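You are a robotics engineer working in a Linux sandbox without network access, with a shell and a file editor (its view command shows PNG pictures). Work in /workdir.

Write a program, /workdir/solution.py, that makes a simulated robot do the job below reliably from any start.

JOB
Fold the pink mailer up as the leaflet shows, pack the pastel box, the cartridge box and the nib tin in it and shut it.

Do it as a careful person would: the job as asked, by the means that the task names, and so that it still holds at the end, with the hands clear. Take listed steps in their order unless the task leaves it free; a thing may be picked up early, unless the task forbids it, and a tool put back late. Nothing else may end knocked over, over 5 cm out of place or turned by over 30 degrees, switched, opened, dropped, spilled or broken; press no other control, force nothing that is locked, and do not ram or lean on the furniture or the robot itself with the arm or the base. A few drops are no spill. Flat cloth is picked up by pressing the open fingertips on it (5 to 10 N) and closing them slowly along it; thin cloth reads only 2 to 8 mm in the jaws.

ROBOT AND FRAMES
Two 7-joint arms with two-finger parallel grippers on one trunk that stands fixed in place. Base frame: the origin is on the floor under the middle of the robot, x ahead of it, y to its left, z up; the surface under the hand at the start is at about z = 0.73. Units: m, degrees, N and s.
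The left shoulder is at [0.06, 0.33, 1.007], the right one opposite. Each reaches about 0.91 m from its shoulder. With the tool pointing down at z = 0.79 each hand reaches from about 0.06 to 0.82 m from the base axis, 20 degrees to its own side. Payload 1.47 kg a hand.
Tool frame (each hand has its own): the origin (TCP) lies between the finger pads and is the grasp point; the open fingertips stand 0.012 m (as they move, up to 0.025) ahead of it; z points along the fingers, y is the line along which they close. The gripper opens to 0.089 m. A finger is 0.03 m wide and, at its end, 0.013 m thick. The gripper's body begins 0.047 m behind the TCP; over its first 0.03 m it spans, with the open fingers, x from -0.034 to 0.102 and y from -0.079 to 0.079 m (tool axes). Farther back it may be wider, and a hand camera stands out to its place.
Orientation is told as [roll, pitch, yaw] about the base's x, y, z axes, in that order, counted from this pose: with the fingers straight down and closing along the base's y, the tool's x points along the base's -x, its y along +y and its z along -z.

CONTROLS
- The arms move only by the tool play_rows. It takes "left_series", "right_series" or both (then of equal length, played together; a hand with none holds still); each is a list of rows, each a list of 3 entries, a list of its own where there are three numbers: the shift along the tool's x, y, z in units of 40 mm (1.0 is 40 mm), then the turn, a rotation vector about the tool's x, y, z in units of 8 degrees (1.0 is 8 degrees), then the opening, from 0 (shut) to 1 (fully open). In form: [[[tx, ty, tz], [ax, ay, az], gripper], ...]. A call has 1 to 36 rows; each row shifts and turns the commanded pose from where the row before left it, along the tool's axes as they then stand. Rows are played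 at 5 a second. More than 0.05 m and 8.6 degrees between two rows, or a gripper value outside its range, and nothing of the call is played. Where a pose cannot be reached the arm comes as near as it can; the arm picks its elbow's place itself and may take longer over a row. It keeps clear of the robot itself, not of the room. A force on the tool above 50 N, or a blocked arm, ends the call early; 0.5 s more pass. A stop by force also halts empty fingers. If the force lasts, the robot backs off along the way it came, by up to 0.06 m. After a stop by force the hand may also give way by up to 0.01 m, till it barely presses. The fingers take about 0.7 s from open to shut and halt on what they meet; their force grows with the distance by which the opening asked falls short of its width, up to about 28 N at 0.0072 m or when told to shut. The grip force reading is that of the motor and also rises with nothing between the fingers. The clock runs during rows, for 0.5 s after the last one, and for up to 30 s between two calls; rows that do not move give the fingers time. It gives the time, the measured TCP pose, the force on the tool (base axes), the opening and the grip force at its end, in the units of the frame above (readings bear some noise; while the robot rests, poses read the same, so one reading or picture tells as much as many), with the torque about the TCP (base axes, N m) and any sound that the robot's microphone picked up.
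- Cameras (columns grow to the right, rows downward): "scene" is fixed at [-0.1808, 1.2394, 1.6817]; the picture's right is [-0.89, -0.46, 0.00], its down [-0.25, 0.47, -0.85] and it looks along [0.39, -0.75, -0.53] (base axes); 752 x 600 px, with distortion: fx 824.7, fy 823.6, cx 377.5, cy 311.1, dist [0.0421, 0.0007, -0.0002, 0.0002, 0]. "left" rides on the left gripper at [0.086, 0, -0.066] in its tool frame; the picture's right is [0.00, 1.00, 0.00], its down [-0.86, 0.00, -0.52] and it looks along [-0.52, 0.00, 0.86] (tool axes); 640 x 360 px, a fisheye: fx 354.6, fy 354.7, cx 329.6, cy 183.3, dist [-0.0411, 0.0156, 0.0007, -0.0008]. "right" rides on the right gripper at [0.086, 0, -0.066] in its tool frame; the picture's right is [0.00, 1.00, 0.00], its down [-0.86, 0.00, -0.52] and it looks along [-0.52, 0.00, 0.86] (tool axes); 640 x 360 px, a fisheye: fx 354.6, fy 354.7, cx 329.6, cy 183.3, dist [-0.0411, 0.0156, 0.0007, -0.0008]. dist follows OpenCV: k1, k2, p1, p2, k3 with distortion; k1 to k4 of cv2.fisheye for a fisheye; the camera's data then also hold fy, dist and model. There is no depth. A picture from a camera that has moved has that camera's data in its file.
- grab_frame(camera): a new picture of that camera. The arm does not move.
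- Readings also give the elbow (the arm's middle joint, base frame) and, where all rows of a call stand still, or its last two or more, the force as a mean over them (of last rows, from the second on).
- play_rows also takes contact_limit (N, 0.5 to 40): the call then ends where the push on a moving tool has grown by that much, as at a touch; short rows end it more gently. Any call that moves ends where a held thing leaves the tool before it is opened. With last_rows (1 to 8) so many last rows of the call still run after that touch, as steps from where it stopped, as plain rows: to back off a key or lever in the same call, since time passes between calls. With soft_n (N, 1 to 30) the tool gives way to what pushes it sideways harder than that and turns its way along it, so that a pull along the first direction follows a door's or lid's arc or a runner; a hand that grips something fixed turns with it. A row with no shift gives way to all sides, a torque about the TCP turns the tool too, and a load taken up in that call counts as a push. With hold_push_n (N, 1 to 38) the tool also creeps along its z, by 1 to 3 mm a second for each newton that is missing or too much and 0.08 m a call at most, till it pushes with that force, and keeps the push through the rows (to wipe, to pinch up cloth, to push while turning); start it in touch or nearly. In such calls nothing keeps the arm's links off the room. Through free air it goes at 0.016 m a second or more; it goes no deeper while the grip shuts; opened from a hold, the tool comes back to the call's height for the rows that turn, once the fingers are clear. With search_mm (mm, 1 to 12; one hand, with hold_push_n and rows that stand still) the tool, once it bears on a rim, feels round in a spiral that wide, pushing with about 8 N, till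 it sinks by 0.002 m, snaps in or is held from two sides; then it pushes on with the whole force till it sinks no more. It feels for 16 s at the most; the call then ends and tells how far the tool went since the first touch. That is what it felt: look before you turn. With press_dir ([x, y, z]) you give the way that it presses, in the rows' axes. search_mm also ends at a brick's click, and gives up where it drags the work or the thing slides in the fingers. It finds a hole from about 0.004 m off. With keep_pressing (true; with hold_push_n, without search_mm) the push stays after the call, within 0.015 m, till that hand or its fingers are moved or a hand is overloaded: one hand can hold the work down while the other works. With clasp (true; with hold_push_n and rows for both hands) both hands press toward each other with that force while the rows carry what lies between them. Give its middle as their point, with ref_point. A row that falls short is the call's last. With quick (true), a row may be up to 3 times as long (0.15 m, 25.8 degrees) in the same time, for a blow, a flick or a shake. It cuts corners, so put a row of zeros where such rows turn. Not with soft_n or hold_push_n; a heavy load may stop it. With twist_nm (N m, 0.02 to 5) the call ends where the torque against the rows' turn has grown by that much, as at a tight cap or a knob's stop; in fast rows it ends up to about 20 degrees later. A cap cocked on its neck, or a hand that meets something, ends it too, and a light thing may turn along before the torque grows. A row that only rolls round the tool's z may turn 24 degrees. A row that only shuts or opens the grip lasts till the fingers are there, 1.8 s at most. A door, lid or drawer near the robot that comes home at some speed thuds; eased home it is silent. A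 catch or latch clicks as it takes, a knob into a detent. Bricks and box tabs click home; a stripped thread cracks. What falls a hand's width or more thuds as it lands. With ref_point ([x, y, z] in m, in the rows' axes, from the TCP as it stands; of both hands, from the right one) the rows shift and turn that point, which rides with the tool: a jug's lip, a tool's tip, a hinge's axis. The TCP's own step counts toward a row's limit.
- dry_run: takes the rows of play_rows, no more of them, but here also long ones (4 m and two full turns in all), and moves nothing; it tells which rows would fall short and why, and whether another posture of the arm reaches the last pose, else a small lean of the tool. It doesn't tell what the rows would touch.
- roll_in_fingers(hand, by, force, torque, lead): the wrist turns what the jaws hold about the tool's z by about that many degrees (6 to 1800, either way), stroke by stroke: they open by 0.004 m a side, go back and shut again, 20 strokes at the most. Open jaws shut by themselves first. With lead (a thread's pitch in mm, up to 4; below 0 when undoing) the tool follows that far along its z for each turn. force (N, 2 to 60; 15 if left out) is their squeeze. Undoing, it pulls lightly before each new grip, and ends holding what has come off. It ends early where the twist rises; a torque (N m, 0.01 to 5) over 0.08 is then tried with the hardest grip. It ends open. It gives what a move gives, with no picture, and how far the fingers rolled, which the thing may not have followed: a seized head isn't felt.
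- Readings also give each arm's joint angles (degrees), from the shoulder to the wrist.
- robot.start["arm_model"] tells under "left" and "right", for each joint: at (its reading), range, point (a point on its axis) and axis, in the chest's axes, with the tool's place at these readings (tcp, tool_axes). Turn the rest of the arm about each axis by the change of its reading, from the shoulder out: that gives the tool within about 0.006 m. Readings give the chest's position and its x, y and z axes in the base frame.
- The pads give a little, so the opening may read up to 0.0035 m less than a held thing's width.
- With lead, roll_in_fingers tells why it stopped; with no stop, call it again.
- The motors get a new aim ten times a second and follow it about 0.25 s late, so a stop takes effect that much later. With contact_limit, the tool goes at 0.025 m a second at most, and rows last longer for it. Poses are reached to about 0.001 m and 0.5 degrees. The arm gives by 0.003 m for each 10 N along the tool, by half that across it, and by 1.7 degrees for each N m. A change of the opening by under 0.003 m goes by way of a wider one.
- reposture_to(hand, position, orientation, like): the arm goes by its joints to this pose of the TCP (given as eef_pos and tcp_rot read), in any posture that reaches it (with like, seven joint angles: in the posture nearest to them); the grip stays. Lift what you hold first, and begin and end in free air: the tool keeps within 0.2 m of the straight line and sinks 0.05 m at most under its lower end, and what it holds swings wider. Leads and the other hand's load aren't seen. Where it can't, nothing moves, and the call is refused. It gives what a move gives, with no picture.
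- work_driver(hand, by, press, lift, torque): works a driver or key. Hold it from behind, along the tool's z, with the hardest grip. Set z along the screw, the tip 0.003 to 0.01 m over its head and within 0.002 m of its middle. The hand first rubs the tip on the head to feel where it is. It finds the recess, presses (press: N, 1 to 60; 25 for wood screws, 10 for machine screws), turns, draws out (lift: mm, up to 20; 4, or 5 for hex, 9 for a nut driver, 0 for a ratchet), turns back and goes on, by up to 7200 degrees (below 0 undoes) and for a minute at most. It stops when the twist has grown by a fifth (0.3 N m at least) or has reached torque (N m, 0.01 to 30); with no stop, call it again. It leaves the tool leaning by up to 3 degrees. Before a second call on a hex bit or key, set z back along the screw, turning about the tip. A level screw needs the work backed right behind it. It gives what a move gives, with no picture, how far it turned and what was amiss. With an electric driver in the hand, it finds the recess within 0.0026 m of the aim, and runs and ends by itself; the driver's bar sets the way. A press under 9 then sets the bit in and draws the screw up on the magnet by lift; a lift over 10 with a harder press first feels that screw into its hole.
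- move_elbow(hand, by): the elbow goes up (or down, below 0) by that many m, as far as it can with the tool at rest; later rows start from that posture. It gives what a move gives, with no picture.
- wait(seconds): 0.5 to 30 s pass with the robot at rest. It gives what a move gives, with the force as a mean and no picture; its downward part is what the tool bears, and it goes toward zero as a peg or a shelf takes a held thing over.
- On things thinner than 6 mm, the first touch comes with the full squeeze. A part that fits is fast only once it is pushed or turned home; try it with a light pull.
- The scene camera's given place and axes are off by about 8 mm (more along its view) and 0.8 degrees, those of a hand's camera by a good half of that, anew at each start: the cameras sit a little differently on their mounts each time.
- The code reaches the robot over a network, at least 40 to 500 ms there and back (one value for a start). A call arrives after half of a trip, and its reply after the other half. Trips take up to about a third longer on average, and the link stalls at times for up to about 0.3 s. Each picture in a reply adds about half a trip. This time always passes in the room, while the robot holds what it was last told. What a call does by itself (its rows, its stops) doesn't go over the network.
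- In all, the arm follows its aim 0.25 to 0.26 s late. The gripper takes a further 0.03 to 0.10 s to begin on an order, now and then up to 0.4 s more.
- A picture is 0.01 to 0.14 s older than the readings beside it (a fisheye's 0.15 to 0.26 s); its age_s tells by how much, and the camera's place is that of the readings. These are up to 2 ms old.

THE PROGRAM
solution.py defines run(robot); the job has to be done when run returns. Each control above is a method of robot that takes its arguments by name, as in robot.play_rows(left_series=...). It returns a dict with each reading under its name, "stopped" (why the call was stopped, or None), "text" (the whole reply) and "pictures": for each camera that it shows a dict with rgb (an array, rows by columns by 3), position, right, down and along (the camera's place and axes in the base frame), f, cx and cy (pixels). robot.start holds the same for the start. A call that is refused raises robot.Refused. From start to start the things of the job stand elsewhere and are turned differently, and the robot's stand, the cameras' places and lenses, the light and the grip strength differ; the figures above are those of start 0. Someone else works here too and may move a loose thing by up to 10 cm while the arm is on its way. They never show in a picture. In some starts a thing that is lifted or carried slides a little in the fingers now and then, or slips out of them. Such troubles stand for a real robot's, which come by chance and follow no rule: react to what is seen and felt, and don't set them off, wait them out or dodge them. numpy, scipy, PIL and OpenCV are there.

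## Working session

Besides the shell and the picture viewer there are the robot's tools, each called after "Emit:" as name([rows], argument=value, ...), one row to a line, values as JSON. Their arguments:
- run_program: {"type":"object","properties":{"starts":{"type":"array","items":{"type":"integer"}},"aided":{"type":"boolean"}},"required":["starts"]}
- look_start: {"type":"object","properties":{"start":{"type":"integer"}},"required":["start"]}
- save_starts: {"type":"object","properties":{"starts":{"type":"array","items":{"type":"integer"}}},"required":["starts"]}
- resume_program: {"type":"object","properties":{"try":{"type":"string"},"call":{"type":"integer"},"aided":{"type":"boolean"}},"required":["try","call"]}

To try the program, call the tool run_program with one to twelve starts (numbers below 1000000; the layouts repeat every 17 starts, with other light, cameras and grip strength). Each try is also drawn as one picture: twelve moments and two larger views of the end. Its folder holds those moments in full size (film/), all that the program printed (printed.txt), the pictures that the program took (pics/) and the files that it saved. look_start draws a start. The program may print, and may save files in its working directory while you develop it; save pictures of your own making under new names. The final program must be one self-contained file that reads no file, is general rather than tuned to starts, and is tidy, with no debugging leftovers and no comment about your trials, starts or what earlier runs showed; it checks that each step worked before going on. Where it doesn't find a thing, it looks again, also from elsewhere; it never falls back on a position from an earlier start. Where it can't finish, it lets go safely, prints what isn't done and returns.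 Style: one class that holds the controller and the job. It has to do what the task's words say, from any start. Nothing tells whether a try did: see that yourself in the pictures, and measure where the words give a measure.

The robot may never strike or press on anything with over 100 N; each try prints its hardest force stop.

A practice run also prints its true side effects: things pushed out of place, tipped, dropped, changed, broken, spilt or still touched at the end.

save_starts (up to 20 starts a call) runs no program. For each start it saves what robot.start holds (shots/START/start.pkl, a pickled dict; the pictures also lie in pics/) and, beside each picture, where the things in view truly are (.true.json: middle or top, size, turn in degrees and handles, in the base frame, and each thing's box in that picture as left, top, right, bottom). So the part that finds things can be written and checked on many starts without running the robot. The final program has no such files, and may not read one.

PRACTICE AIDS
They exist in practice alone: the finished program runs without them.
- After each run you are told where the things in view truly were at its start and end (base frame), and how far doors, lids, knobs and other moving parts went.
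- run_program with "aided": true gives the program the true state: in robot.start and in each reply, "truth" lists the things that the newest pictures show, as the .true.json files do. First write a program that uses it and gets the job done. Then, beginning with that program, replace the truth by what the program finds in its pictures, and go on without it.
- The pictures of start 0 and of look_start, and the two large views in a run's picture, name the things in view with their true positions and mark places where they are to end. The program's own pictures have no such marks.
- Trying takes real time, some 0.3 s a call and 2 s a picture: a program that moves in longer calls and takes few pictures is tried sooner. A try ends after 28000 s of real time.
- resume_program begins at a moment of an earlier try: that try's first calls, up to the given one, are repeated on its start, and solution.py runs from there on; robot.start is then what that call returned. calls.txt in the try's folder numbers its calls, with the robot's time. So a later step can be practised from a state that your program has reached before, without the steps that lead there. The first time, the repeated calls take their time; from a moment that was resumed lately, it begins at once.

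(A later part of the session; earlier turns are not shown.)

```bash
cd /workdir; sed -n 760,1080p job.py
```

```text
                break
        self.load.pop(hand, None)
        loose = self.aim[hand]._replace(gap=size[1] + 6)
        self.move(hand, loose, loose, loose, shifted(loose, -14 * loose.R[:, 2], 8))

    def clear_site(self):
        """Moves each thing that lies in the way, or lies badly for packing, to where it can wait."""
        for _ in range(12):
            astray = [name for name, frame in self.things.items()
                      if name not in self.parked and (sample_map(self.parking(name, 'left'), flat(frame.origin)) < -8
                                                      or self.packing_grip(name)[2] > 10)]
            if not astray:
                return
            self.park(max(astray, key=lambda name: self.things[name].origin[0]))
        raise RuntimeError('the things could not be cleared out of the way')

    def park(self, name):
        hand, start, goal, grip = self.plan_parking(name)
        size = THINGS[name]
        self.make_way(OTHER[hand])
        if self.pick(hand, name, start, grip, 120):
            if not self.fly(hand, self.grip_pose(goal, size, grip, size[1] - 12, 22), 90):
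                self.set_down(hand, goal, size, grip, 0.5 + abs(grip[2]) / 3)
            seen = self.find_thing([self.snap(hand, self.grip_pose(goal, size, (0, 0, 0), OPEN, 110), 100)], name)
            self.things[name] = seen or self.seek(name, (flat(start.origin) + flat(goal.origin)) / 2)
            if hand == 'left' and np.linalg.norm(self.things[name].origin - goal.origin) < 15:
                self.parked.add(name)

    def stow(self, name, grip, x, rise, slide):
        """Carries the held thing in under the tuck, and sets it down at x."""
        size = THINGS[name]

        def place(x, front):
            return Frame(point(self.box, x, front + size[0] / 2, CARD), self.box.axes @ turn(UP, -90))

        def held(x, front, rise):
            return self.grip_pose(place(x, front), size, grip, size[1] - 12, rise, 20)
        lane = -44 - size[0] / 2
        if not (self.fly('left', held(-235, lane + 14, 75), 90) or
                self.move('left', held(-140, lane, 75), held(x, lane, 75), held(x, -47, 70), held(x, -46, 32), held(x, -35, 22))):
            self.set_down('left', place(x, -35), size, grip, rise, slide)
        self.leave_box()

    def leave_box(self):
        x, y, z = (tip(self.aim['left']) - self.box.origin) @ self.box.axes
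        if abs(x) < 160 and abs(y) < 100:
            self.move('left', *(stance(self.box, spot, -90, (0, -12), self.aim['left'].gap)
                                for spot in ((x, min(y, -25), max(z, 45)), (x, -35, max(z, 80)), (x, -80, 110))))

    def packed_at(self, name):
        """Looks down into the mailer; gives a thing's middle in the mailer's frame, or None if it is not in there."""
        self.steady_box()
        for x, likeness in ((0, 0.78), (-45, 0.6)):
            frame = self.find_thing([self.snap('left', stance(self.box, (x, 10, 205), -90), 205)], name, likeness, CARD)
            if frame:
                middle = (frame.origin - self.box.origin) @ self.box.axes
                return middle if all(abs(middle[:2]) < (66, 36)) else None
        return None

    def drag_back(self, name, x, by):
        """Drags a packed thing by its top, away from the front wall."""
        def finger(rise, step):
            return stance(self.box, (x, -38, CARD + THINGS[name][2] + rise), -90, (0, -12), 0, (0, -15), step)
        self.fly('left', finger(90, 25), 200)
        self.move('left', finger(14, 20), finger(3, 5), rest=1)
        self.press('left', -UP, 4, most=9)
        self.move('left', shifted(self.aim['left'], (by + 1) * self.box.axes[:, 1], 3), rest=2)
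        self.move('left', shifted(self.aim['left'], 10 * UP, 5))
        self.leave_box()

    # Placing the blank

    def leaflet_foot(self):
        """A frame on the foot of what stands behind the blank, x pointing into it, and the blank's outline in that frame."""
        rim = flat(self.box.origin) + flat(self.box.axes[:, 0]) * along_outline(OUTLINE, 4)
        corner = rim[rim.real.argmax()]
        behind = self.blocked & (MAP.real > corner.real - 70) | (MAP.real > corner.real + 100)
        border = MAP[behind.argmax(0), range(MAP_SHAPE[1])][abs(MAP.imag[0] - corner.imag) < 140]
        clear, yaw = max((np.percentile(((border - corner) / flat(heading(yaw))).real, 20), yaw) for yaw in range(-9, 10))
        foot = corner + clear * flat(heading(yaw))
        return inner(self.table, foot.real, foot.imag, yaw), (rim - foot) / flat(heading(yaw))

    def free_blank(self, foot, rim):
        """Levers the leaflet off the blank's caught corner, with the flap beside that corner as the fulcrum.

        One hand draws both a little away from the wall and pins the blank; the other pushes the leaflet back.
        """
        corner = rim[rim.real.argmax()]
        side = min((1, -1), key=lambda side: np.min(
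            (corner - rim).real / np.maximum(abs(rim - corner), 1), where=side * (rim - corner).imag > 70, initial=1))
        pusher = 'right' if side > 0 else 'left'
        holder, y, way = OTHER[pusher], corner.imag - side * 80, foot.axes[:, 0]
        card = distances(~footprint(self.box, OUTLINE)) > 16
        spots = MAP[card & sample_map(card, MAP - 25 * flat(way)) & sample_map(card, MAP - 50 * flat(way))]
        spot = spots[abs(spots - flat(point(foot, -270, y + side * 30, 0))).argmin()]
        back = heading(np.angle(flat(SHOULDER[holder]) - spot, True))
        slant = np.interp(abs(spot - flat(SHOULDER[holder])), (700, 830), (22, 32))
        lean = np.interp(abs(flat(point(foot, 0, y, 0) - SHOULDER[pusher])), (720, 820), (28, 42))

        def on_board(x, step):
            return stance(foot, (x + 30, y, 40), 0, (-lean, 20 * -SIDE[pusher]), part=(15, 0), step=step)
        self.make_way(pusher)
        self.hold(holder, stance(self.table, (spot.real, spot.imag, CARD), azimuth(-back), slant * back[:2], 4, 15 * back[:2]), 110)
        for _ in range(5):
            self.press(holder, -UP, 34, 0.6, 26 - (self.measured(holder).p - self.aim[holder].p)[2])
            self.move(holder, shifted(self.aim[holder], -11 * way, 2), rest=2)
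        self.fly(pusher, shifted(on_board(-90, 25), 25 * UP), 150)
        x, sink, felt, newtons = -62, 0, [0], 0.55 * min(32, self.force(holder)[2])
        self.move(pusher, on_board(x, 10), rest=2)
        while x < 50 and len(felt) < 120 and not (max(felt) > 8 and max(felt[-4:]) < 3):
            x += np.clip((newtons - felt[-1]) / 3, -1, 4)
            self.move(pusher, shifted(on_board(x, 2), -sink * UP, 2), rest=5)
            felt.append(-self.force(pusher) @ way)
            sink = np.clip(sink + np.clip((0.7 * felt[-1] - self.force(pusher)[2]) / 2.5, -1.5, 1.5), 0, 14)
        self.move(pusher, shifted(self.aim[pusher], 40 * (UP - way), 10))
        self.make_way(pusher)
        self.let_go(holder)

    def choose_site(self):
        """The front wall is to overhang the table's edge; the side flaps need finger room there and farther in."""
        self.room = distances(self.blocked)
        near, far = self.edge + 80, max(480, self.edge + 80)
        rim = -1j * along_outline(OUTLINE, 16)
        swept = np.concatenate([near + rim] + [x + rim[rim.real < 105] for x in np.linspace(near, far, 4)])
        y = max(range(-260, 160, 4), key=lambda y: min(46, self.clearance(swept + 1j * y).min()) - 0.02 * abs(y + 25))
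        self.site, self.bench = complex(near + BALANCE.imag, y), complex(far, y)

    def place_blank(self):
        """Pushes the blank to the site, with a look after each push."""
        for _ in range(24):
            self.reckon_room()
            if self.misplacement(*self.balance()) < 14:
                return
            push = self.plan_push()
            require(push, 'no push brings the blank to the front of the table')
            self.make_way(OTHER[push[0]])
            self.push_blank(*push)
            self.track_blank()
        raise RuntimeError('the blank did not come to the front of the table')

    def track_blank(self):
        middle = self.balance()[0]
        hand = min(HANDS, key=lambda hand: abs(middle - flat(SHOULDER[hand])))
        pictures = [self.overlook(hand, middle)]
        share, doubt = self.fit([(self.search(pictures, [(*self.box.origin[:2], azimuth(self.box.axes[:, 0]))]), pictures)])
        if share < 0.8 or doubt > 2:
            self.calibrate(500 - 65j, 300)

    def clearance(self, spots):
        """How far spots of the table (complex numbers) are from things that must not be touched."""
        return sample_map(self.room, spots)

    def misplacement(self, middle, yaw):
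        return np.hypot(abs(middle - self.site), 200 * np.angle(np.exp(1j * (yaw + np.pi / 2))))

    def balance(self):
        return complex(*point(self.box, 0, BALANCE.imag, 0)[:2]), np.radians(azimuth(self.box.axes[:, 0]))

    def plan_push(self):
        """The first push (hand, number, length) of a short series that brings the blank to the work site."""
        spot, inward, direction, curve = (v[None, :, None] for v in pushes())
        lengths = vec(0, 8, 16, 28, 44, 62, 82, 104, 128, 154, 182)
        rim = along_outline(OUTLINE, 24) - BALANCE
        middle, yaw = (np.array([v]) for v in self.balance())
        first, best = None, (np.inf, None)
        for depth in range(1, 8):
            middles, yaws = pushed(middle[:, None, None], yaw[:, None, None], direction, curve, lengths)
            spin = np.exp(1j * yaws)
            finger = middles + spin * (spot - BALANCE - 14 * inward * (lengths == 0))
            room = self.clearance(middles[..., None] + spin[..., None] * rim).min(-1)
            free = (room >= np.minimum(room[..., :1], 14)) & (middles.real > self.edge + 70)
            free &= (self.clearance(finger) > 30) & (finger.real > max(self.edge, 240))
            reach = [abs(finger - complex(*SHOULDER[hand][:2])) for hand in HANDS]
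            able = [np.logical_and.accumulate(free & (r > 240) & (r < 750), -1) for r in reach]
            cost = np.where((able[0] | able[1]) & (lengths > 0), self.misplacement(middles, yaws), np.inf).ravel()
            order = np.argsort(cost)[:np.isfinite(cost).sum()]
            if not len(order):
                break
            middles, yaws = middles.ravel()[order], yaws.ravel()[order]
            grain = max(6, min(30, cost[order[0]] / 4))
            cells = np.round(np.c_[middles.real, middles.imag, 150 * yaws] / grain)
            keep = np.sort(np.unique(cells, axis=0, return_index=True)[1])[:70]
            parent, number, length = np.unravel_index(order[keep], finger.shape)
            if first is None:
                left = able[0] & (~able[1] | (reach[0] < reach[1]))
                first = np.c_[~left[parent, number, length], number, lengths[length]]
            else:
                first = first[parent]
            middle, yaw = middles[keep], yaws[keep]
            score = max(cost[order[0]], 8) + 6 * depth
            if score < best[0]:
                best = score, first[0]
            if cost[order[0]] < 12:
                break
        return None if best[1] is None else (HANDS[int(best[1][0])], int(best[1][1]), best[1][2])

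    def push_blank(self, hand, number, length):
        spot, inward, direction, curve = (v[number] for v in pushes())
        middles, yaws = pushed(*self.balance(), direction, curve, np.linspace(0, length, int(length // 30) + 2))
        track = middles + np.exp(1j * yaws) * (spot - BALANCE)
        track = np.r_[track[0] - 14 * inward * np.exp(1j * yaws[0]), track]
        half = len(track) // 2
        outward = np.angle(track[half] - complex(*SHOULDER[hand][:2]), True)

        def awkward(flip):
            camera = np.degrees(yaws) + flip
            lens = track[1:] + 100 * np.exp(1j * np.radians(camera))
            crowded = (self.clearance(lens) < 10) & (cos(camera) > 0.3) | (lens.real < 200)
            return abs(wrap(camera[half] - outward)) + 200 * crowded.any()
        cameras = np.degrees(np.r_[yaws[0], yaws]) + min((0, 180), key=awkward)
        back = flat(SHOULDER[hand]) - track
        leans = np.degrees(max(0, abs(back).max() - 690) / 295) * back / abs(back)
        poses = [stance(self.table, (z.real, z.imag, 13 * sin(abs(lean))), camera, (lean.real, lean.imag))
                 for z, camera, lean in zip(track, cameras, leans)]
        self.fly(hand, shifted(poses[0], 20 * UP), 100, cameras[half] - cameras[0])
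        if not self.move(hand, *self.land(hand, poses[0], 3)):
            self.press(hand, -UP, 6)
            sunk = self.aim[hand].p - poses[0].p
            self.move(hand, *(shifted(pose, sunk, 6.5) for pose in poses[1:]))
        end = self.measured(hand)._replace(gap=0)
        reached = abs(track[1:] - flat(end.p)).argmin()
        spin = np.exp(1j * yaws[reached])
        away, origin = -6 * inward * spin, middles[reached] - BALANCE * spin
        self.move(hand, shifted(end, vec(away.real, away.imag, 1), 4), shifted(end, vec(away.real, away.imag, 25)))
        self.box = inner(self.table, origin.real, origin.imag, np.angle(spin, True))

    # Folding

    def half(self, hand):
        """The mailer's frame, mirrored so that +x is this hand's side."""
        return Frame(self.box.origin, self.box.axes @ np.diag([SIDE[hand], 1, 1]))

    def meet_edge(self, hand, pose, outward, newtons, height, on_table=True):
        """Brings a finger down beside a flat flap and leans it on the flap's edge; gives the aim's offset."""
        beside = shifted(pose, 8 * outward)
        self.fly(hand, shifted(beside, 20 * UP), height)
        self.move(hand, *self.land(hand, beside, 1), rest=2)
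        self.move(hand, shifted(self.aim[hand], -6 * outward, 4), shifted(self.aim[hand], -11 * outward, 2), rest=2)
        for _ in range(5):
            felt = self.force(hand)
            rise = np.clip((felt[2] - 2.5) / 6, -1, 1) * on_table
            advance = np.clip((newtons - felt @ outward) / 1.8, -3, 5)
            if abs(rise) < 0.35 and abs(advance) < 0.8:
                break
            self.move(hand, shifted(self.aim[hand], rise * UP - advance * outward, 2), rest=2)
        return (self.aim[hand].p - pose.p) @ outward, (self.aim[hand].p - pose.p)[2]

    def pin_floor(self, hand, x=46, y=-4, lean=(15, -5), gap=4):
        self.hold(hand, stance(self.half(hand), (x, y, CARD), 0, lean, gap, (15, 0)), 110)

    def let_go(self, hand):
        """Takes a pinning finger off the card and the hand out of the way."""
        pose = self.measured(hand)._replace(gap=self.aim[hand].gap)
        self.move(hand, shifted(pose, 3 * UP, 4), shifted(pose, -100 * pose.R[:, 2]))
        self.busy.discard(hand)

    def raise_front(self, hand):
        hinge = inner(self.half(hand), 30, -49, -90)

        def pad(angle, depth, length=55):
            lean = np.interp(angle, (20, 70), (8, 3))
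            x, _, z = on_flap(angle, length, depth)
            return stance(hinge, (x, 0, z), 90, (lean, 0), OPEN, (OPEN / 2, 0), 14)
        short, _ = self.meet_edge(hand, pad(0, 6), hinge.axes[:, 0], 5, 100, False)
        self.move(hand, *(pad(angle, 7, 55 + short) for angle in (3, 8, 15, 23, 32)), pad(45, 7, 55 + short / 2),
                  pad(58, 7), pad(70, 8), pad(80, 10), *(pad(angle, 11) for angle in range(90, 151, 10)),
                  shifted(pad(150, 11), hinge.axes @ vec(-2, 0, -5), 4))
        self.dwell(30)
        self.move(hand, *(pad(angle, 11) for angle in (135, 120, 105, 90)), pad(78, 5), shifted(pad(72, 0), 30 * UP))
        self.folds.update({'front wall': 90, 'left front ear': -18, 'right front ear': -18})

    def pinch_ear(self, hand):
        """Lifts a back ear by its edge and takes it between the fingers; tells whether it is there."""
        hinge = inner(self.half(hand), 85, 71, 0)

        def pad(angle, depth, gap=56, back=0, length=45):
            return stance(hinge, on_flap(angle, length, depth), 90, (gap / 16, back), gap, (gap / 2, 0), 14)
        short, low = self.meet_edge(hand, pad(0, CARD / 2), hinge.axes[:, 0], 7, 100)
        self.move(hand, *(pad(angle, CARD / 2 - low, length=45 + short) for angle in (1, 3, 6, 10, 15, 20, 26, 32, 39, 46)),
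                  pad(58, 4.5, length=45 + short / 2), pad(70, 8), pad(80, 14), pad(88, 22, back=15), pad(88, 26, back=30))
        if self.force(hand)[2] > 8:
            self.move(hand, shifted(self.aim[hand], 60 * UP))
            return False
        grip = stance(hinge, (0, 0, 20), 90, (0, 30))
        self.move(hand, *(pad(88, 26, gap, 30) for gap in (40, 25, 12)), grip, rest=4)
        return CARD / 2 < self.measured(hand).gap < 2 * CARD

    def crank_back(self, hand, *stops):
        """Turns the back wall by its pinched ear, through these angles of the wall and the ear."""
        hinge, crease = inner(self.half(hand), 85, 71, 0), inner(self.half(hand), 85, 49, 90)
        grip = stance(hinge, (0, 0, 20), 90, (0, 30))
        wall, ear = np.array(stops).T
        marks = np.r_[0, np.cumsum(np.hypot(np.diff(wall), np.diff(ear)))]
        self.move(hand, *(swung(swung(grip, hinge, np.interp(mark, marks, ear) - 90), crease, np.interp(mark, marks, wall))
                          for mark in np.linspace(0, marks[-1], int(marks[-1] // 7) + 2)[1:]), swing=7.5, rest=1)

    def release_ear(self, hand):
        loose = self.aim[hand]._replace(gap=30)
        clear = shifted(loose, -50 * loose.R[:, 2])
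        self.move(hand, loose, loose, loose, clear, shifted(clear, self.half(hand).axes @ vec(70, 0, 190), 45))
        self.home(hand, stance(self.half(hand), (250, 0, 230), 0, gap=30))

    def slide_box(self, hand, goal):
        """Drags the box by its front wall to another place."""
        def grip(frame, gap, z=22):
            return stance(frame, (30 * SIDE[hand], -49, z), 90 - 90 * SIDE[hand], gap=gap, step=14)
        self.fly(hand, shifted(grip(self.box, 50, 70), -6 * self.box.axes[:, 1]), 110)
        self.move(hand, grip(self.box, 50), grip(self.box, 20), grip(self.box, 0), rest=4)
        self.move(hand, grip(goal, 0), rest=2)
        self.move(hand, grip(goal, 44), grip(goal, 44), grip(goal, 44), grip(goal, 44, 90))
        self.box = goal

    def fold_back_ear(self, hand):
        """Swings a back ear in till it nearly lies on its wall."""
        def finger(x, y, z=24):
            return stance(self.half(hand), (x + 14, y, z), 0, (26, -27), step=14)
        self.fly(hand, finger(150, 92), 110)
        sweep = (122, 92), (120, 60), (114, 42), (105, 31), (93, 23), (80, 18), (68, 20), (59, 26), (56, 30)
        self.move(hand, *(finger(*stop) for stop in sweep))
        self.dwell(6)
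        self.move(hand, finger(59, 21, 26), finger(68, 12, 30), finger(82, 6, 36), finger(104, 6, 44), finger(140, 0, 60))
```

```bash
cd /workdir; sed -n 1080,1460p job.py; cat dev.py; cat tl.sh lg.sh; cat t15.py
```

```text
        self.move(hand, finger(59, 21, 26), finger(68, 12, 30), finger(82, 6, 36), finger(104, 6, 44), finger(140, 0, 60))
        self.folds.update({hand + ' back ear': 84, 'back wall': 78})

    def fold_front_ear(self, hand):
        """Swings a front ear in with one finger, while the other backs its wall."""
        half = self.half(hand)

        def jaws(x, inside, outside, z=22):
            return stance(half, (85 + x, -49 - (inside + outside) / 2, z), 0, gap=outside - inside, step=14)
        self.fly(hand, jaws(33, 47, 97, 50), 100)
        self.move(hand, *(jaws(*stop) for stop in ((33, 47, 97), (33, 5, 55), (31, -12, 38), (22, -24, 26), (5, -27, 23),
                                                   (-10, -24, 10), (-20, -17, 3), (-24, -10, 1))), rest=3)
        self.move(hand, *(jaws(*stop) for stop in ((-20, -19, 1), (-8, -26, 1), (8, -28, 2), (25, -28, 6), (50, -28, 10))))
        self.folds[hand + ' front ear'] = 90

    def raise_side(self, hand):
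        """Stands the inner wall up by its edge, then lifts the outer wall by the fold between the two."""
        half = self.half(hand)
        top, foot, inward = inner(half, 146.5, -5, 0), inner(half, 88, -5, 0), -half.axes[:, 0]
        arc = (1, 3, 6, 10, 15, 20, 26, 32, 39, 46)

        def finger(hinge, spot, lean=0, step=12):
            return stance(hinge, spot, 0, (lean, 0), 0, (-15, 0), step)
        short, low = self.meet_edge(hand, finger(top, on_flap(0, 59, CARD / 2)), -inward, 9, 110)
        self.move(hand, *(finger(top, on_flap(angle, 59 + short, CARD / 2 - low)) for angle in arc),
                  *(finger(top, on_flap(*stop)) for stop in ((58, 56, 4), (70, 57, 14), (80, 57, 30))),
                  finger(foot, (68, 0, 8)), finger(foot, (68, 0, low + 1), step=2.5), finger(foot, (59, 0, low + 1), step=3), rest=1)
        self.press(hand, inward, 10, 0.45, 6)
        reach = (foot.origin - tip(self.aim[hand])) @ inward - 15
        self.move(hand, *(finger(foot, on_flap(angle, reach, CARD / 2 - low)) for angle in arc),
                  *(finger(foot, on_flap(*stop)) for stop in ((56, 55, 4), (66, 56, 7), (76, 56, 10), (84, 56, 12))), rest=1)
        self.move(hand, finger(half, (165, -5, 42), step=20), finger(half, (215, -15, 110), step=40))
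        self.folds.update({hand + ' outer wall': 40, hand + ' wall top': 12, hand + ' inner wall': 68})

    def square_back(self, hand):
        """Pushes the back wall inward, by the lid's top, till its ears stand on the floor."""
        def behind(y, z):
            return stance(self.half(hand), (0, y, z), 0, (12, -10), part=(0, -14), step=14)
        self.fly(hand, behind(112, 215), 215)
        self.move(hand, behind(112, 180), behind(26, 180), rest=8)
        self.move(hand, behind(80, 180), behind(80, 215))
        self.fly(hand, stance(self.half(hand), (170, -20, 215), 0), 215)
        self.folds.update({'back wall': 88, 'lid': 1})

    def square_ends(self, hand):
        """Pushes both the back and the front wall inward, since a raised ear keeps a side wall from latching."""
        def before(y, z):
            return stance(self.half(hand), (35, y, z), 0, part=(0, 12), step=8)
        self.square_back(hand)
        self.fly(hand, before(-86, 70), 150)
        self.move(hand, before(-86, 40), before(-46, 40))
        self.dwell(12)
        self.move(hand, before(-70, 42), before(-70, 150)._replace(step=30))
        self.folds['front wall'] = 84

    def unclamp(self, hand):
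        pose = self.measured(hand)._replace(gap=24)
        self.move(hand, pose._replace(gap=0, step=4), pose, pose, pose, shifted(pose, 70 * UP),
                  shifted(pose, self.half(hand).axes @ vec(110, 0, 100), 40))
        self.busy.discard(hand)

    def jaws(self, hand, x, y, z, gap, lean=0, step=10):
        """The slanted jaws over a side wall, told by the inner fingertip."""
        half = self.half(hand)
        pose = stance(half, (x, y, z), 90, (0, -np.interp(lean, (0, 20), (42, 36))), gap, (-gap / 2, 0))
        return swung(pose, Frame(point(half, x, y, z), half.axes), -lean, step)

    def astride(self, hand, z, gap, step=10):
        return self.jaws(hand, 85.5 - gap / 2, 28, z, gap, step=step)

    def roll_side(self, hand):
        """Sweeps the inner wall over with one finger, while the other comes down behind the outer wall."""
        self.fly(hand, self.jaws(hand, 180, 4, 76, 54, 32), 110)
        sweep = ((140, 4, 76, 54, 32), (112, 4, 84, 54, 32), (68, 4, 86, 54, 32), (53, 4, 72, 50, 22), (50, 6, 56, 45, 10),
                 (51, 12, 46, 40))
        self.move(hand, *(self.jaws(hand, *stop) for stop in sweep), rest=1)

    def latch_side(self, hand):
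        """Squeezes both walls upright, then presses on the fold with the palm till the tab snaps into its slot."""
        half = self.half(hand)
        self.roll_side(hand)
        self.move(hand, *(self.jaws(hand, 91 - gap, 28, 29, gap) for gap in (29, 24, 20, 16)), self.astride(hand, 29, 11),
                  self.astride(hand, 29, 2), rest=3)
        self.move(hand, *[self.astride(hand, 29, 8.5)] * 3)
        clicks = self.clicks
        for z in (13, 10, 7, 4, 2, 0):
            self.move(hand, self.jaws(hand, 80, 28, z, 8.5, step=2.5), rest=1)
            if self.clicks > clicks or self.force(hand)[2] > 40:
                break
        self.move(hand, self.astride(hand, 22, 24), self.astride(hand, 30, 24), self.jaws(hand, 74, -10, 105, 24, step=25),
                  self.jaws(hand, 180, -20, 200, 24, step=45))
        self.home(hand, stance(half, (250, 0, 230), 0, gap=24))
        self.folds.update(zip((hand + ' outer wall', hand + ' wall top', hand + ' inner wall'),
                              (90, 83, 97) if self.clicks > clicks else (55, 37, 73)))

    def hold_side(self, hand):
        """Holds the box by a finished side wall."""
        self.busy.add(hand)
        def jaws(z, gap, step=14):
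            return stance(self.half(hand), (84.5, -22, z), -90, (0, -14), gap, step=step)
        self.fly(hand, shifted(jaws(100, 34), 110 * self.half(hand).axes[:, 0]), 110)
        self.move(hand, jaws(80, 34, 35), jaws(30, 34), jaws(30, 20), jaws(30, 0), rest=3)
        self.move(hand, jaws(28, 0, 2))
        require(abs(self.measured(hand).gap - 9.5) < 3, f'the {hand} wall is not in the fingers')

    def lid(self, hand):
        """The frame of the standing lid: z runs up from the foot of the back wall, y points out of its back."""
        half = self.half(hand)
        return Frame(point(half, 0, 49, CARD / 2), half.axes @ turn((1, 0, 0), -LID_LEAN))

    def from_side(self, hand, camera):
        """Lays the tool over, beside the lid."""
        self.home(hand, stance(self.half(hand), (240, 40, 230), camera))
        self.move(hand, stance(self.lid(hand), (170, -8, 180), camera, (78, 0), 44), swing=12, quick=True)

    def fold_tuck(self, hand):
        """Rolls the tuck flap over by its side edge: not far, since its spring is what holds the lid shut."""
        lid = self.lid(hand)
        crease = Frame(point(lid, 0, CARD / 2, 149.5), lid.axes[:, [2, 0, 1]] * (1, 1, -1))

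        def jaws(x, gap, angle, y=0):
            return swung(stance(lid, (x, y, 176.5), 0, (78, 0), gap), crease, angle)
        for y in (-9, -30, 12):
            self.move(hand, jaws(130, 76, 0, y), jaws(100, 76, 0, y), jaws(54, 76, 0, y), jaws(54, 48, 0, y), jaws(54, 20, 0, y / 2),
                      jaws(54, 0, 0), rest=4)
            if self.measured(hand).gap > CARD / 2:
                break
            self.move(hand, jaws(130, 0, 0))
        require(self.measured(hand).gap > CARD / 2, 'the tuck flap is not in the fingers')
        self.move(hand, *(jaws(54, 0, angle) for angle in range(7, 113, 7)), swing=7.5, rest=1)
        self.move(hand, jaws(54, 0, 70), *[jaws(54, 24, 62)] * 2, jaws(135, 24, 62), swing=7.5)
        self.move(hand, *(stance(lid, (170, 0, 170), camera, (78, 0), 24, step=40) for camera in (0, 90, 180)), swing=20, quick=True)
        self.folds['tuck'] = 58

    def fold_wing(self, hand):
        """Sweeps a wing round with the front finger, then squeezes it flat against the lid."""
        lid = self.lid(hand)

        def jaws(x, y, gap=0, z=96):
            return stance(lid, (77.3 + x, y + 7 + gap / 2, z), 180, (78, 0), gap, step=10)
        sweep = ((33, -15), (29, -35), (20, -40), (10, -40), (8, -40, 20), (8, -40, 38), (-8, -40, 38), (-22, -34, 30), (-30, -26, 21),
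                 (-30, -16, 10), (-30, -8.3))
        for _ in range(3):
            self.move(hand, jaws(90, 10)._replace(step=25), jaws(34, 10)._replace(step=25))
            self.move(hand, *(jaws(*stop) for stop in sweep), rest=6)
            doubled = self.measured(hand).gap > 1.7 * CARD
            self.move(hand, jaws(-28, -24, 20), jaws(-10, -36, 32), jaws(30, -36, 32), jaws(90, -36, 32, 130)._replace(step=25))
            if doubled:
                self.folds[hand + ' wing'] = 94
                return
        raise RuntimeError(f'the {hand} wing would not fold')

    def stand_up(self, hand):
        self.move(hand, stance(self.lid(hand), (190, 0, 200), 180, (78, 0), self.aim[hand].gap))
        self.home(hand, stance(self.half(hand), (250, 0, 230), 0))

    def pin_side(self, hand):
        """Holds the box down by the top of a side wall, clear of the lid's way."""
        self.hold(hand, stance(self.half(hand), (88.5, 0, 57.5), 0, (20, 0), 56, (-9, 0)), 190, 26)

    def shut_lid(self, hand):
        """The back finger pushes the lid down; on the way the front one bends the tuck in past the front wall.

        Tells whether the lid went right down.
        """
        half = self.half(hand)

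        def on_lid(angle, off=0):
            return complex(48, 56.3) + complex(52.5, -CARD / 2 - off) * np.exp(1j * np.radians(90 + angle))

        def jaws(angle, lean, gap, off=0, step=8):
            back = on_lid(angle, off)
            return stance(half, (25, back.real, back.imag), 0, (-3, -lean), gap, (0, gap / 2), step)

        def astride(angle, fold):
            span = (42 + complex(28, -CARD / 2) * np.exp(1j * np.radians(fold)) + CARD / 2 * 1j) * np.exp(1j * np.radians(angle - 90))
            return jaws(angle, np.angle(span, True), abs(span))
        start = jaws(-6, -20, 86, 14)
        self.fly(hand, shifted(start, -60 * start.R[:, 2]), 210)
        self.move(hand, start._replace(step=20), *(jaws(angle, -20, 86) for angle in (-4, 10, 24)), jaws(38, -27, 86),
                  jaws(52, -30, 86), jaws(52, -26, 62), rest=3)
        self.move(hand, *(astride(*stop) for stop in ((52, 58), (52, 72), (52, 86), (53, 100), (55, 108))), rest=2)
        self.move(hand, astride(62, 110), astride(70, 110), rest=1)
        self.move(hand, jaws(71, 11, 50), jaws(76, 0, 58), jaws(84, -8, 62), jaws(90, -8, 62, step=4), rest=1)
        self.press(hand, -UP, 8)
        down = tip(self.measured(hand))[2] < self.table.origin[2] + 64

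        def front(y, z, step):
            return stance(half, (25, y, z), 0, (-3, -14), 62, (0, -31), step)
        self.move(hand, jaws(90, -8, 62, 5, 4), front(-72, 60, 10), front(-70, 47, 6), front(-50.5, 47, 4), rest=1)
        self.move(hand, front(-62, 52, 6), front(-62, 130, 25))
        self.folds.update({'lid': 90, 'tuck': 88, 'front wall': 89, 'back wall': 90})
        return down

    # The job

    def attempt(self, hand, action, crease, least, y=-70, remedy=None):
        """Repeats a fold till the pictures show its crease at the least angle or more."""
        for again in range(4):
            if again and remedy:
                remedy(hand)
            action(hand)
            self.locate(hand, [crease], y)
            if self.folds[crease] >= least:
                return
        raise RuntimeError(f'the {crease} would not stay folded')

    def bring_box(self, x):
        goal = inner(self.table, x, self.bench.imag, -90)
        for _ in range(3):
            if np.linalg.norm(goal.origin - self.box.origin) < 25 and abs(wrap(azimuth(self.box.axes[:, 0]) + 90)) < 5:
                return
            self.slide_box('right', goal)
            self.locate('right')
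        raise RuntimeError('the mailer could not be slid to where the hands have room')

    def prepare(self):
        for tries in range(4):
            self.survey()
            foot, rim = self.leaflet_foot()
            if rim.real.max() < 8:
                break
            require(tries < 3, 'the blank is caught under the leaflet')
            self.free_blank(foot, rim)
        self.choose_site()
        self.clear_site()
        self.place_blank()
        self.calibrate(self.site, 220)
        for hand in HANDS:
            self.limber(hand, 40)

    def fold_front(self):
        self.locate('right')
        self.pin_floor('left', 59, 25, (24, 5), 12)
        self.locate('right')
        self.attempt('right', self.raise_front, 'front wall', 78)
        self.let_go('left')
        self.locate('left')
        self.bring_box(min(self.bench.real, self.edge + 160))

    def fold_back(self):
        self.pin_floor('left', 59, 25, (24, 5), 12)
        for tries in range(3):
            self.locate('right')
            if self.pinch_ear('right'):
                break
            self.release_ear('right')
            require(tries < 2, 'the back wall could not be taken by its ear')
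        self.let_go('left')
        self.hold('left', stance(self.half('left'), (172, 0, CARD), 0, (12, 0)), 110)
        self.crank_back('right', (0, 90), (45, 90), (70, 50), (85, 0), (100, -22), (125, -32), (157, -37))
        self.dwell(28)
        self.crank_back('right', (157, -37), (125, -30), (100, -12), (94, -5))
        self.release_ear('right')
        self.folds.update({'back wall': 88, 'lid': 0, 'right back ear': -6, 'left back ear': -18})
        self.locate('right', ['back wall'])
        require(self.folds['back wall'] > 70, 'the back wall would not stay up')
        self.let_go('left')
        self.locate('left')
        self.bring_box(self.bench.real)

    def fold_ears(self, hand):
        self.pin_floor(OTHER[hand])
        self.locate(hand)
        self.attempt(hand, self.fold_back_ear, hand + ' back ear', 65)
        self.attempt(hand, self.fold_front_ear, hand + ' front ear', 65, 40)
        if hand == 'right':
            self.let_go('left')
            self.locate('left')

    def fold_side(self, hand):
        if hand == 'left':
            self.square_back(hand)
        else:
            self.pin_floor('left')
        self.locate(hand)
        self.attempt(hand, self.raise_side, hand + ' outer wall', 22)
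        self.attempt(hand, self.latch_side, hand + ' outer wall', 78, remedy=self.square_ends)
        self.let_go(OTHER[hand])
        self.locate(OTHER[hand])

    def fold_lid_flaps(self):
        for hand in HANDS:
            self.hold_side(OTHER[hand])
            self.locate(hand)
            self.from_side(hand, 0 if hand == 'left' else 180)
            if hand == 'left':
                self.fold_tuck(hand)
            self.fold_wing(hand)
< truncated lines 290-307 >
...):
            self.steady_box()
            self.reckon_room(name)
            frame, grip, _ = self.packing_grip(name)
            if not self.pick('left', name, frame, grip, 185):
                continue
            self.stow(name, grip, x, rise, slide)
            middle = self.packed_at(name)
            for _ in range(2):
                if middle is not None and middle[1] - length / 2 < -39:
                    self.drag_back(name, middle[0], length / 2 - 33 - middle[1])
                    middle = self.packed_at(name)
            if middle is not None:
                del self.things[name]
                return middle[0] - width / 2
            self.things[name] = self.seek(name, flat(point(self.box, -200, 0, 0)))
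        raise RuntimeError(f'the {name} could not be packed')

    def pack(self):
        """Lays the things side by side, clear of the wings' way.

        The fingers have no room between them, so they stay above the neighbour: the pastel box pushes the cartridge box
        to the right with its lower edge.
        """
        x = min(self.pack_thing('cartridge box', 20, 0.5), 4) - 30
        side = self.pack_thing('pastel box', x, 11, 3 - x)
        self.pack_thing('nib tin', max(side - 23, -46), 13.5, 2.5)

    def shut(self):
        hand = 'left' if abs(flat(self.box.origin - SHOULDER['left'])) < 595 else 'right'
        if hand in self.busy:
            self.locate(OTHER[hand])
            self.let_go(hand)
        for _ in range(3):
            self.steady_box(hand)
            self.locate(hand)
            down = self.shut_lid(hand)
            self.let_go(OTHER[hand])
            self.locate(OTHER[hand], ['lid'])
            if self.folds['lid'] > 60:
                break
        require(down and self.folds['lid'] > 80, 'the lid would not shut')

    def steps(self):
        return [('laying the blank out', self.prepare), ('the front wall', self.fold_front), ('the back wall', self.fold_back),
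                ('the right ears', self.fold_ears, 'right'), ('the left ears', self.fold_ears, 'left'),
                ('the left wall', self.fold_side, 'left'), ('the right wall', self.fold_side, 'right'),
                ('the tuck flap and wings', self.fold_lid_flaps), ('packing', self.pack), ('shutting the lid', self.shut)]

    def withdraw(self):
        """Sets down what is held, opens the fingers and draws both hands back."""
        for hand in HANDS:
            if self.load.pop(hand, None):
                self.move(hand, shifted(self.aim[hand], -140 * UP, 5), contact_limit=5)
            pose = self.measured(hand)
            pose = pose._replace(gap=min(OPEN, pose.gap + 14))
            if tip(pose)[2] < self.table.origin[2] + 200:
                self.move(hand, pose, pose, shifted(pose, -100 * pose.R[:, 2], 15))

    def work(self):
        steps = self.steps()
        for number, (_, step, *arguments) in enumerate(steps):
            try:
                step(*arguments)
            except (RuntimeError, self.robot.Refused) as trouble:
                self.withdraw()
                print(f'Stopped: {trouble}. Not done: {", ".join(step[0] for step in steps[number:])}.')
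                return
        print('The mailer is folded, packed and shut.')


def run(robot):
    MailerJob(robot).work()
import os,sys,pickle,time,traceback
from job import *
np.set_printoptions(precision=1,suppress=True,linewidth=200)
PIV={'front wall':(0,-49),'back wall':(0,49),'right outer wall':(88,0),'left outer wall':(-88,0)}
FLATPIV={'lid':((0,104),['back wall']),'tuck':((0,198.5),['back wall','lid']),'right inner wall':((150,0),['right outer wall']),'left inner wall':((-150,0),['left outer wall'])}
def plain(v):
    if isinstance(v,dict): return {k:plain(x) for k,x in v.items()}
    if isinstance(v,list): return [plain(x) for x in v]
    return tuple(v) if isinstance(v,Frame) else v
def pack_state(v):
    if isinstance(v,dict): return {k:pack_state(x) for k,x in v.items()}
    return ['@',type(v).__name__,*v] if isinstance(v,(Frame,Pose)) else v
def unpack_state(v):
    if isinstance(v,dict): return {k:unpack_state(x) for k,x in v.items()}
    return {'Frame':Frame,'Pose':Pose}[v[1]](*v[2:]) if isinstance(v,list) and v and isinstance(v[0],str) and v[0]=='@' else v
def pl(b): return np.r_[b.origin[:2],azimuth(b.axes[:,0])]
def ab(k): return ''.join(w[0] for w in k.split()) if 'wing' not in k else k[0]+'wi'
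def tidy(T): return {t['name'].replace('pink mailer ','').replace('lid wing','wing').replace('tuck flap','tuck'):t for t in T}
def true_box(t):
    m=t.get('pink mailer')
    if not m: return None
    A=[(0,0)];Bp=[m['centre'][:2]]
    for k,v in PIV.items():
        if k in t: A.append(v); Bp.append(t[k]['pivot'][:2])
    for k,(v,pre) in FLATPIV.items():
        if k in t and all(p in t and abs(t[p]['now'])<4 for p in pre): A.append(v); Bp.append(t[k]['pivot'][:2])
    A=np.array(A,float); Bp=1000*np.array(Bp); a=A-A.mean(0); b=Bp-Bp.mean(0)
    y0=np.radians(m['yaw']); W=2*60**2
    yaw=np.degrees(np.arctan2((a[:,0]*b[:,1]-a[:,1]*b[:,0]).sum()+W*np.sin(y0),(a*b).sum()+W*np.cos(y0)))
    return Frame(vec(*(Bp.mean(0)-turn(UP,yaw)[:2,:2]@A.mean(0)),730),turn(UP,yaw))
JOBLINES=sys._getframe().f_lineno-24
def caller():
    f=sys._getframe(2); n=[]
    while f and len(n)<3:
        if f.f_code.co_name not in ('send','move','run','attempt','<module>','<listcomp>','<genexpr>','go','locate','snap','picture') and ('job' in f.f_code.co_filename or 'solution' in f.f_code.co_filename and f.f_lineno<JOBLINES): n.append('%s:%d'%(f.f_code.co_name,f.f_lineno))
        f=f.f_back
    return '<'.join(n[:2])
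class Spy:
    def __init__(s,robot): s.r=robot; s.n=0; s.start=robot.start; s.Refused=robot.Refused; s.last=None
    def __getattr__(s,k):
        def call(**kw):
            s.n+=1; s.last=getattr(s.r,k)(**kw); return s.last
        return call
class Dev(MailerJob):
    OVERRIDE=False; FINE=False
    def __init__(s,robot):
        if 'left_eef_pos' not in robot.start: robot.start=robot.wait(seconds=0.5)
        super().__init__(Spy(robot)); s.stage=0; s.truth={}; s.looks=[]; s.wall=time.time()
        best=None
        for f in (os.listdir('/workdir/aims') if s.reply['time']>0 else []):
            if not f.startswith('k'): continue
            v=np.array(f[1:-4].split('_'),float)
            d=np.abs(v[1:]-s.key()[1:]).max()+abs(v[0]-s.key()[0])*0.3
            if d<3 and (best is None or d<best[0]): best=(d,f)
        if best and s.reply['time']>0:
            s.__dict__.update(unpack_state(pickle.load(open('/workdir/aims/'+best[1],'rb')))); s.robot.n=s.calls; print('restored %.1f'%best[0],s.stage)
    def key(s): return np.r_[s.reply['time'],[1000*v for h in HANDS for v in s.reply[h+'_eef_pos']]]
    def say(s,*a): print(*a,file=open('log.txt','a'))
    def mark(s,tag):
        s.reply=s.robot.wait(seconds=0.5); s.calls=s.robot.n
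        pickle.dump(pack_state({k:v for k,v in s.__dict__.items() if k not in('robot','reply','looks','wall','debug','room')}),open('/workdir/aims/k'+'_'.join('%.1f'%v for v in s.key())+'.pkl','wb'))
        s.say('MARK',tag,'call',s.robot.n,'t',s.reply['time'],'wall %.0f'%(time.time()-s.wall))
    def log(s,h,trouble=None):
        notes=' '.join(l for l in s.reply['text'].split('\n') if l and not l.startswith(('time','left_','right_','chest','left joints','right joints','stops so far')))
        c=caller()
        if trouble or 'sound' in notes or 'click' in notes or 'heard' in notes: s.say('! ',s.robot.n,h,c,notes[:200])
        m=s.measured(h); a=s.aim[h]; F=s.box or s.table
        s.say(f'  {s.robot.n} {h[0]} t={s.reply["time"]:.0f} {c} tip={(tip(m)-F.origin)@F.axes} err={(m.p-a.p)@F.axes} F={s.force(h)@F.axes} gap={m.gap:.1f} q={[round(v) for v in s.reply[h+"_joint angles"]]} el={1000*s.reply[h+"_elbow"][2]:.0f} oF={s.force(OTHER[h])@F.axes}')
    def send(s,h,path,**kw):
        if s.FINE and 'shut_lid' in caller() and 'fly' not in caller() and len(path)>4:
            for k in range(0,len(path),4):
                t=super().send(h,path[k:k+4],**kw); s.log(h,t)
                if t:
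                    s.reply['text']=re.sub(r'row (\d+)',lambda m:'row %d'%(int(m[1])+k),s.reply['text']); return t
                if 'shut_lid' in caller() and tip(s.aim[h])[2]<730+125: s.peek('lid',('right',))
            return t
        t=super().send(h,path,**kw); s.log(h,t); return t
    def home(s,h,p): super().home(h,p); s.log(h,s.reply['stopped'])
    def picture(s,h):
        p=super().picture(h); s.truth=tidy(s.robot.last.get('truth',[]))
        s.looks.append(dict(n=s.robot.n,hand=h,box=s.box,folds=dict(s.folds),mount=s.mount,wood=dict(s.wood),truth=s.truth,by=caller(),things=dict(s.things)))
        pickle.dump(plain(s.looks),open('looks.pkl','wb')); return p
    def peek(s,tag,cams=('scene',)):
        t={}
        for c in cams: t.update(tidy(s.robot.grab_frame(camera=c).get('truth',[])))
        b=true_box(t); m=t.get('pink mailer',{})
        for k,pan in (('back wall','lid'),):
            if k not in t and pan in t and b: v=(1000*vec(*t[pan]['pivot'])-b.origin)@b.axes; t[k]={'now':np.degrees(np.arctan2(v[2]-1.3,v[1]-49))}
        l='PEEK %d %s %s tilt %s '%(s.robot.n,tag,b and pl(b),m.get('tilt'))+' '.join('%s=%.0f'%(ab(k),t[k]['now']) for k in PANELS if abs(t.get(k,{}).get('now',0))>2)
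        s.say(l)
    def fit(s,sittings,*a,**kw):
        q=super().fit(sittings,*a,**kw); t=true_box(s.truth)
        e=np.r_[(s.box.origin-t.origin)@t.axes[:,:2],wrap(pl(s.box)[2]-pl(t)[2])] if t else None
        ang=' '.join('%s=%s/%s'%(ab(k),'%.0f'%s.folds[k] if k in s.folds else '','%.0f'%s.truth[k]['now'] if k in s.truth else '') for k in PANELS if k in s.folds or abs(s.truth.get(k,{}).get('now',0))>2)
        s.say('SEE',s.robot.n,sittings[-1][1][-1].hand[0],caller(),pl(s.box),'err',e,'q=%.2f/%.1f'%q,ang)
        return q
    def locate(s,h,*a,**kw):
        try: super().locate(h,*a,**kw)
        except RuntimeError:
            if not(s.OVERRIDE and s.truth): raise
            s.say('!  LOST')
        t=true_box(s.truth)
        if s.OVERRIDE and t:
            if np.linalg.norm(s.box.origin-t.origin)>4 or abs(wrap(pl(s.box)[2]-pl(t)[2]))>2.5: s.say('!  OVERRIDE'); s.box=t
            for k,v in s.truth.items():
                if k in s.folds and abs(s.folds[k]-v['now'])>18: s.say('!  FOLD',k,round(s.folds[k]),v['now']); s.folds[k]=v['now']
    def set_down(s,h,frame,size,grip,*a):
        t=tidy(s.robot.grab_frame(camera=h).get('truth',[])) if s.truth else {}
        for k in THINGS:
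            if THINGS[k]==size and k in t:
                m=s.measured(h); want=s.grip_pose(frame,size,grip,size[1]-12)
                s.say('INHAND',s.robot.n,k,'off',((1000*vec(*t[k]['centre'])-m.p)@m.R-(point(frame,0,0,size[2]/2)-want.p)@want.R),'yaw',round(wrap(2*(t[k]['yaw']-azimuth(frame.axes[:,0])))/2),'tilt',t[k]['tilt'])
        super().set_down(h,frame,size,grip,*a)
    def find_thing(s,pictures,name,*a):
        f=super().find_thing(pictures,name,*a); t=s.truth.get(name)
        if 'packed_at' in caller() and s.truth: s.say('ALL',*['%s %s yaw %.0f tilt %s;'%(k[:3],(1000*vec(*s.truth[k]['centre'])-s.box.origin)@s.box.axes,wrap(2*(s.truth[k]['yaw']-pl(s.box)[2]-90))/2,s.truth[k]['tilt']) for k in THINGS if k in s.truth and np.linalg.norm(1000*vec(*s.truth[k]['centre'])-s.box.origin)<100])
        s.say('THING',s.robot.n,name,caller(),f and pl(f),'%.2f'%s.debug,t and (t['centre'],t['yaw'],t['tilt'])); return f
    def push_blank(s,*a):
        super().push_blank(*a); s.say('PUSH',a,pl(s.box))
    def go(s,until=99):
        S=s.steps()
        try:
            while s.stage<min(until,len(S)):
                _,f,*a=S[s.stage]; f(*a); s.stage+=1; s.mark('after %s %s'%(f.__name__,a))
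            s.peek('end',('scene','right')); print('DONE',s.stage)
        except Exception as e:
            s.say('! ',traceback.format_exc()); print('FAILED',S[s.stage][0],repr(e)[:200]); s.robot.grab_frame(camera='scene'); s.withdraw()
for d in runs/$1_start*; do echo == $d; grep "^TRUE\|^!" $d/log.txt | cut -c1-200 | sed 's/\[0.73[0-9]*, 0.73[0-9]*\] //; s/TRUE //; s/  */ /g; s/None overlap None//; s/\([0-9][0-9][0-9]\)\.[0-9]* /\1 /g; s/overlap/ov/; s/([0-9]*-[0-9]*j)//'; done
#!/bin/bash
# lg.sh RUNDIR [all]
f=$(ls -d /workdir/runs/$1*)
for d in $f; do echo "== $d"; if [ -z "$2" ]; then grep -v "^  " $d/log.txt | grep -v "let_go.*left the tool" | cut -c1-250; else cut -c1-230 $d/log.txt | sed -e 's/ el=[0-9]*//' | awk "/$2/,/${3:-ZZZ}/"; fi; done
from dev import *
FOOT={16:714,3:754,5:866}
class T(Dev):
    def tell(s,tag='',cams=('scene',)):
        t={}
        for c in cams: t.update(tidy(s.robot.grab_frame(camera=c)['truth']))
        b=true_box(t); l=t.get('mailer leaflet'); c=None; o=None
        if b: rim=flat(b.origin)+flat(b.axes[:,0])*along_outline(OUTLINE,3); c=np.round(rim[rim.real.argmax()])
        if b and l: o=round(((rim-1000*complex(*l['centre'][:2]))/flat(heading(l['yaw']+90))).real.max()+99,1)
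        s.say('TRUE',tag,'t=%.0f'%s.reply['time'],b and pl(b),c,t.get('pink mailer',{}).get('foot_top_z'),l and (l['centre'][:2],l['yaw']),'overlap',o,'L',tip(s.measured('left')),s.force('left'),'R',tip(s.measured('right')),s.force('right'))
        return b,l
    def test(s):
        for h in HANDS: s.make_way(h)
        s.box,l=s.tell(); assert s.box
        foot={555:714,592:754,637:866}[min((555,592,637),key=lambda x:abs(x-s.box.origin[0]))]
        rim=flat(s.box.origin)+flat(s.box.axes[:,0])*along_outline(OUTLINE,3); corner=rim[rim.real>rim.real.max()-6].mean()
        spots=np.array([flat(point(s.box,x,y,0)) for x in range(-70,71,5) for y in range(-34,35,4)])
        pin=spots[(abs(spots.imag-corner.imag)+0.2*abs(corner.real-spots.real-230)).argmin()]
        out=azimuth(SHOULDER['left']-vec(pin.real,pin.imag,0)); lean=24
        s.hold('left',stance(s.table,(pin.real,pin.imag,CARD),out,lean*heading(out)[:2],4,15*heading(out)[:2]),110,38)
        s.box=s.tell('pinned')[0] or s.box
        rim=flat(s.box.origin)+flat(s.box.axes[:,0])*along_outline(OUTLINE,3); corner=rim[rim.real>rim.real.max()-6].mean()
        way=(corner-pin)/abs(corner-pin); z=40
        face=pin+way*(foot+z*0.754-pin.real)/way.real; out=-135; lean=np.interp(abs(face-flat(SHOULDER['right'])),(700,880),(25,42))
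        s.say('TRUE plan',pin,corner,face,lean)
        pose=stance(s.table,(face.real,face.imag,z),out,lean*heading(out)[:2])
        way=vec(way.real,way.imag,0)
        s.fly('right',shifted(pose,-45*way+25*UP),150)
        s.move('right',shifted(pose,-22*way,10),rest=1)
        gone=-22
        for k in range(24):
            push=-s.force('right')@way
            gone+=np.clip((22-push)/3,-2,4)
            s.move('right',shifted(pose,gone*way,2),rest=3)
            if k%2: s.tell('%.0f'%gone)
            if (tip(s.measured('right'))-tip(pose))@way>30: break
        s.move('right',shifted(pose,-40*way+40*UP,10)); s.make_way('right'); s.let_go('left'); s.make_way('left'); s.tell('end',('scene','right'))
```

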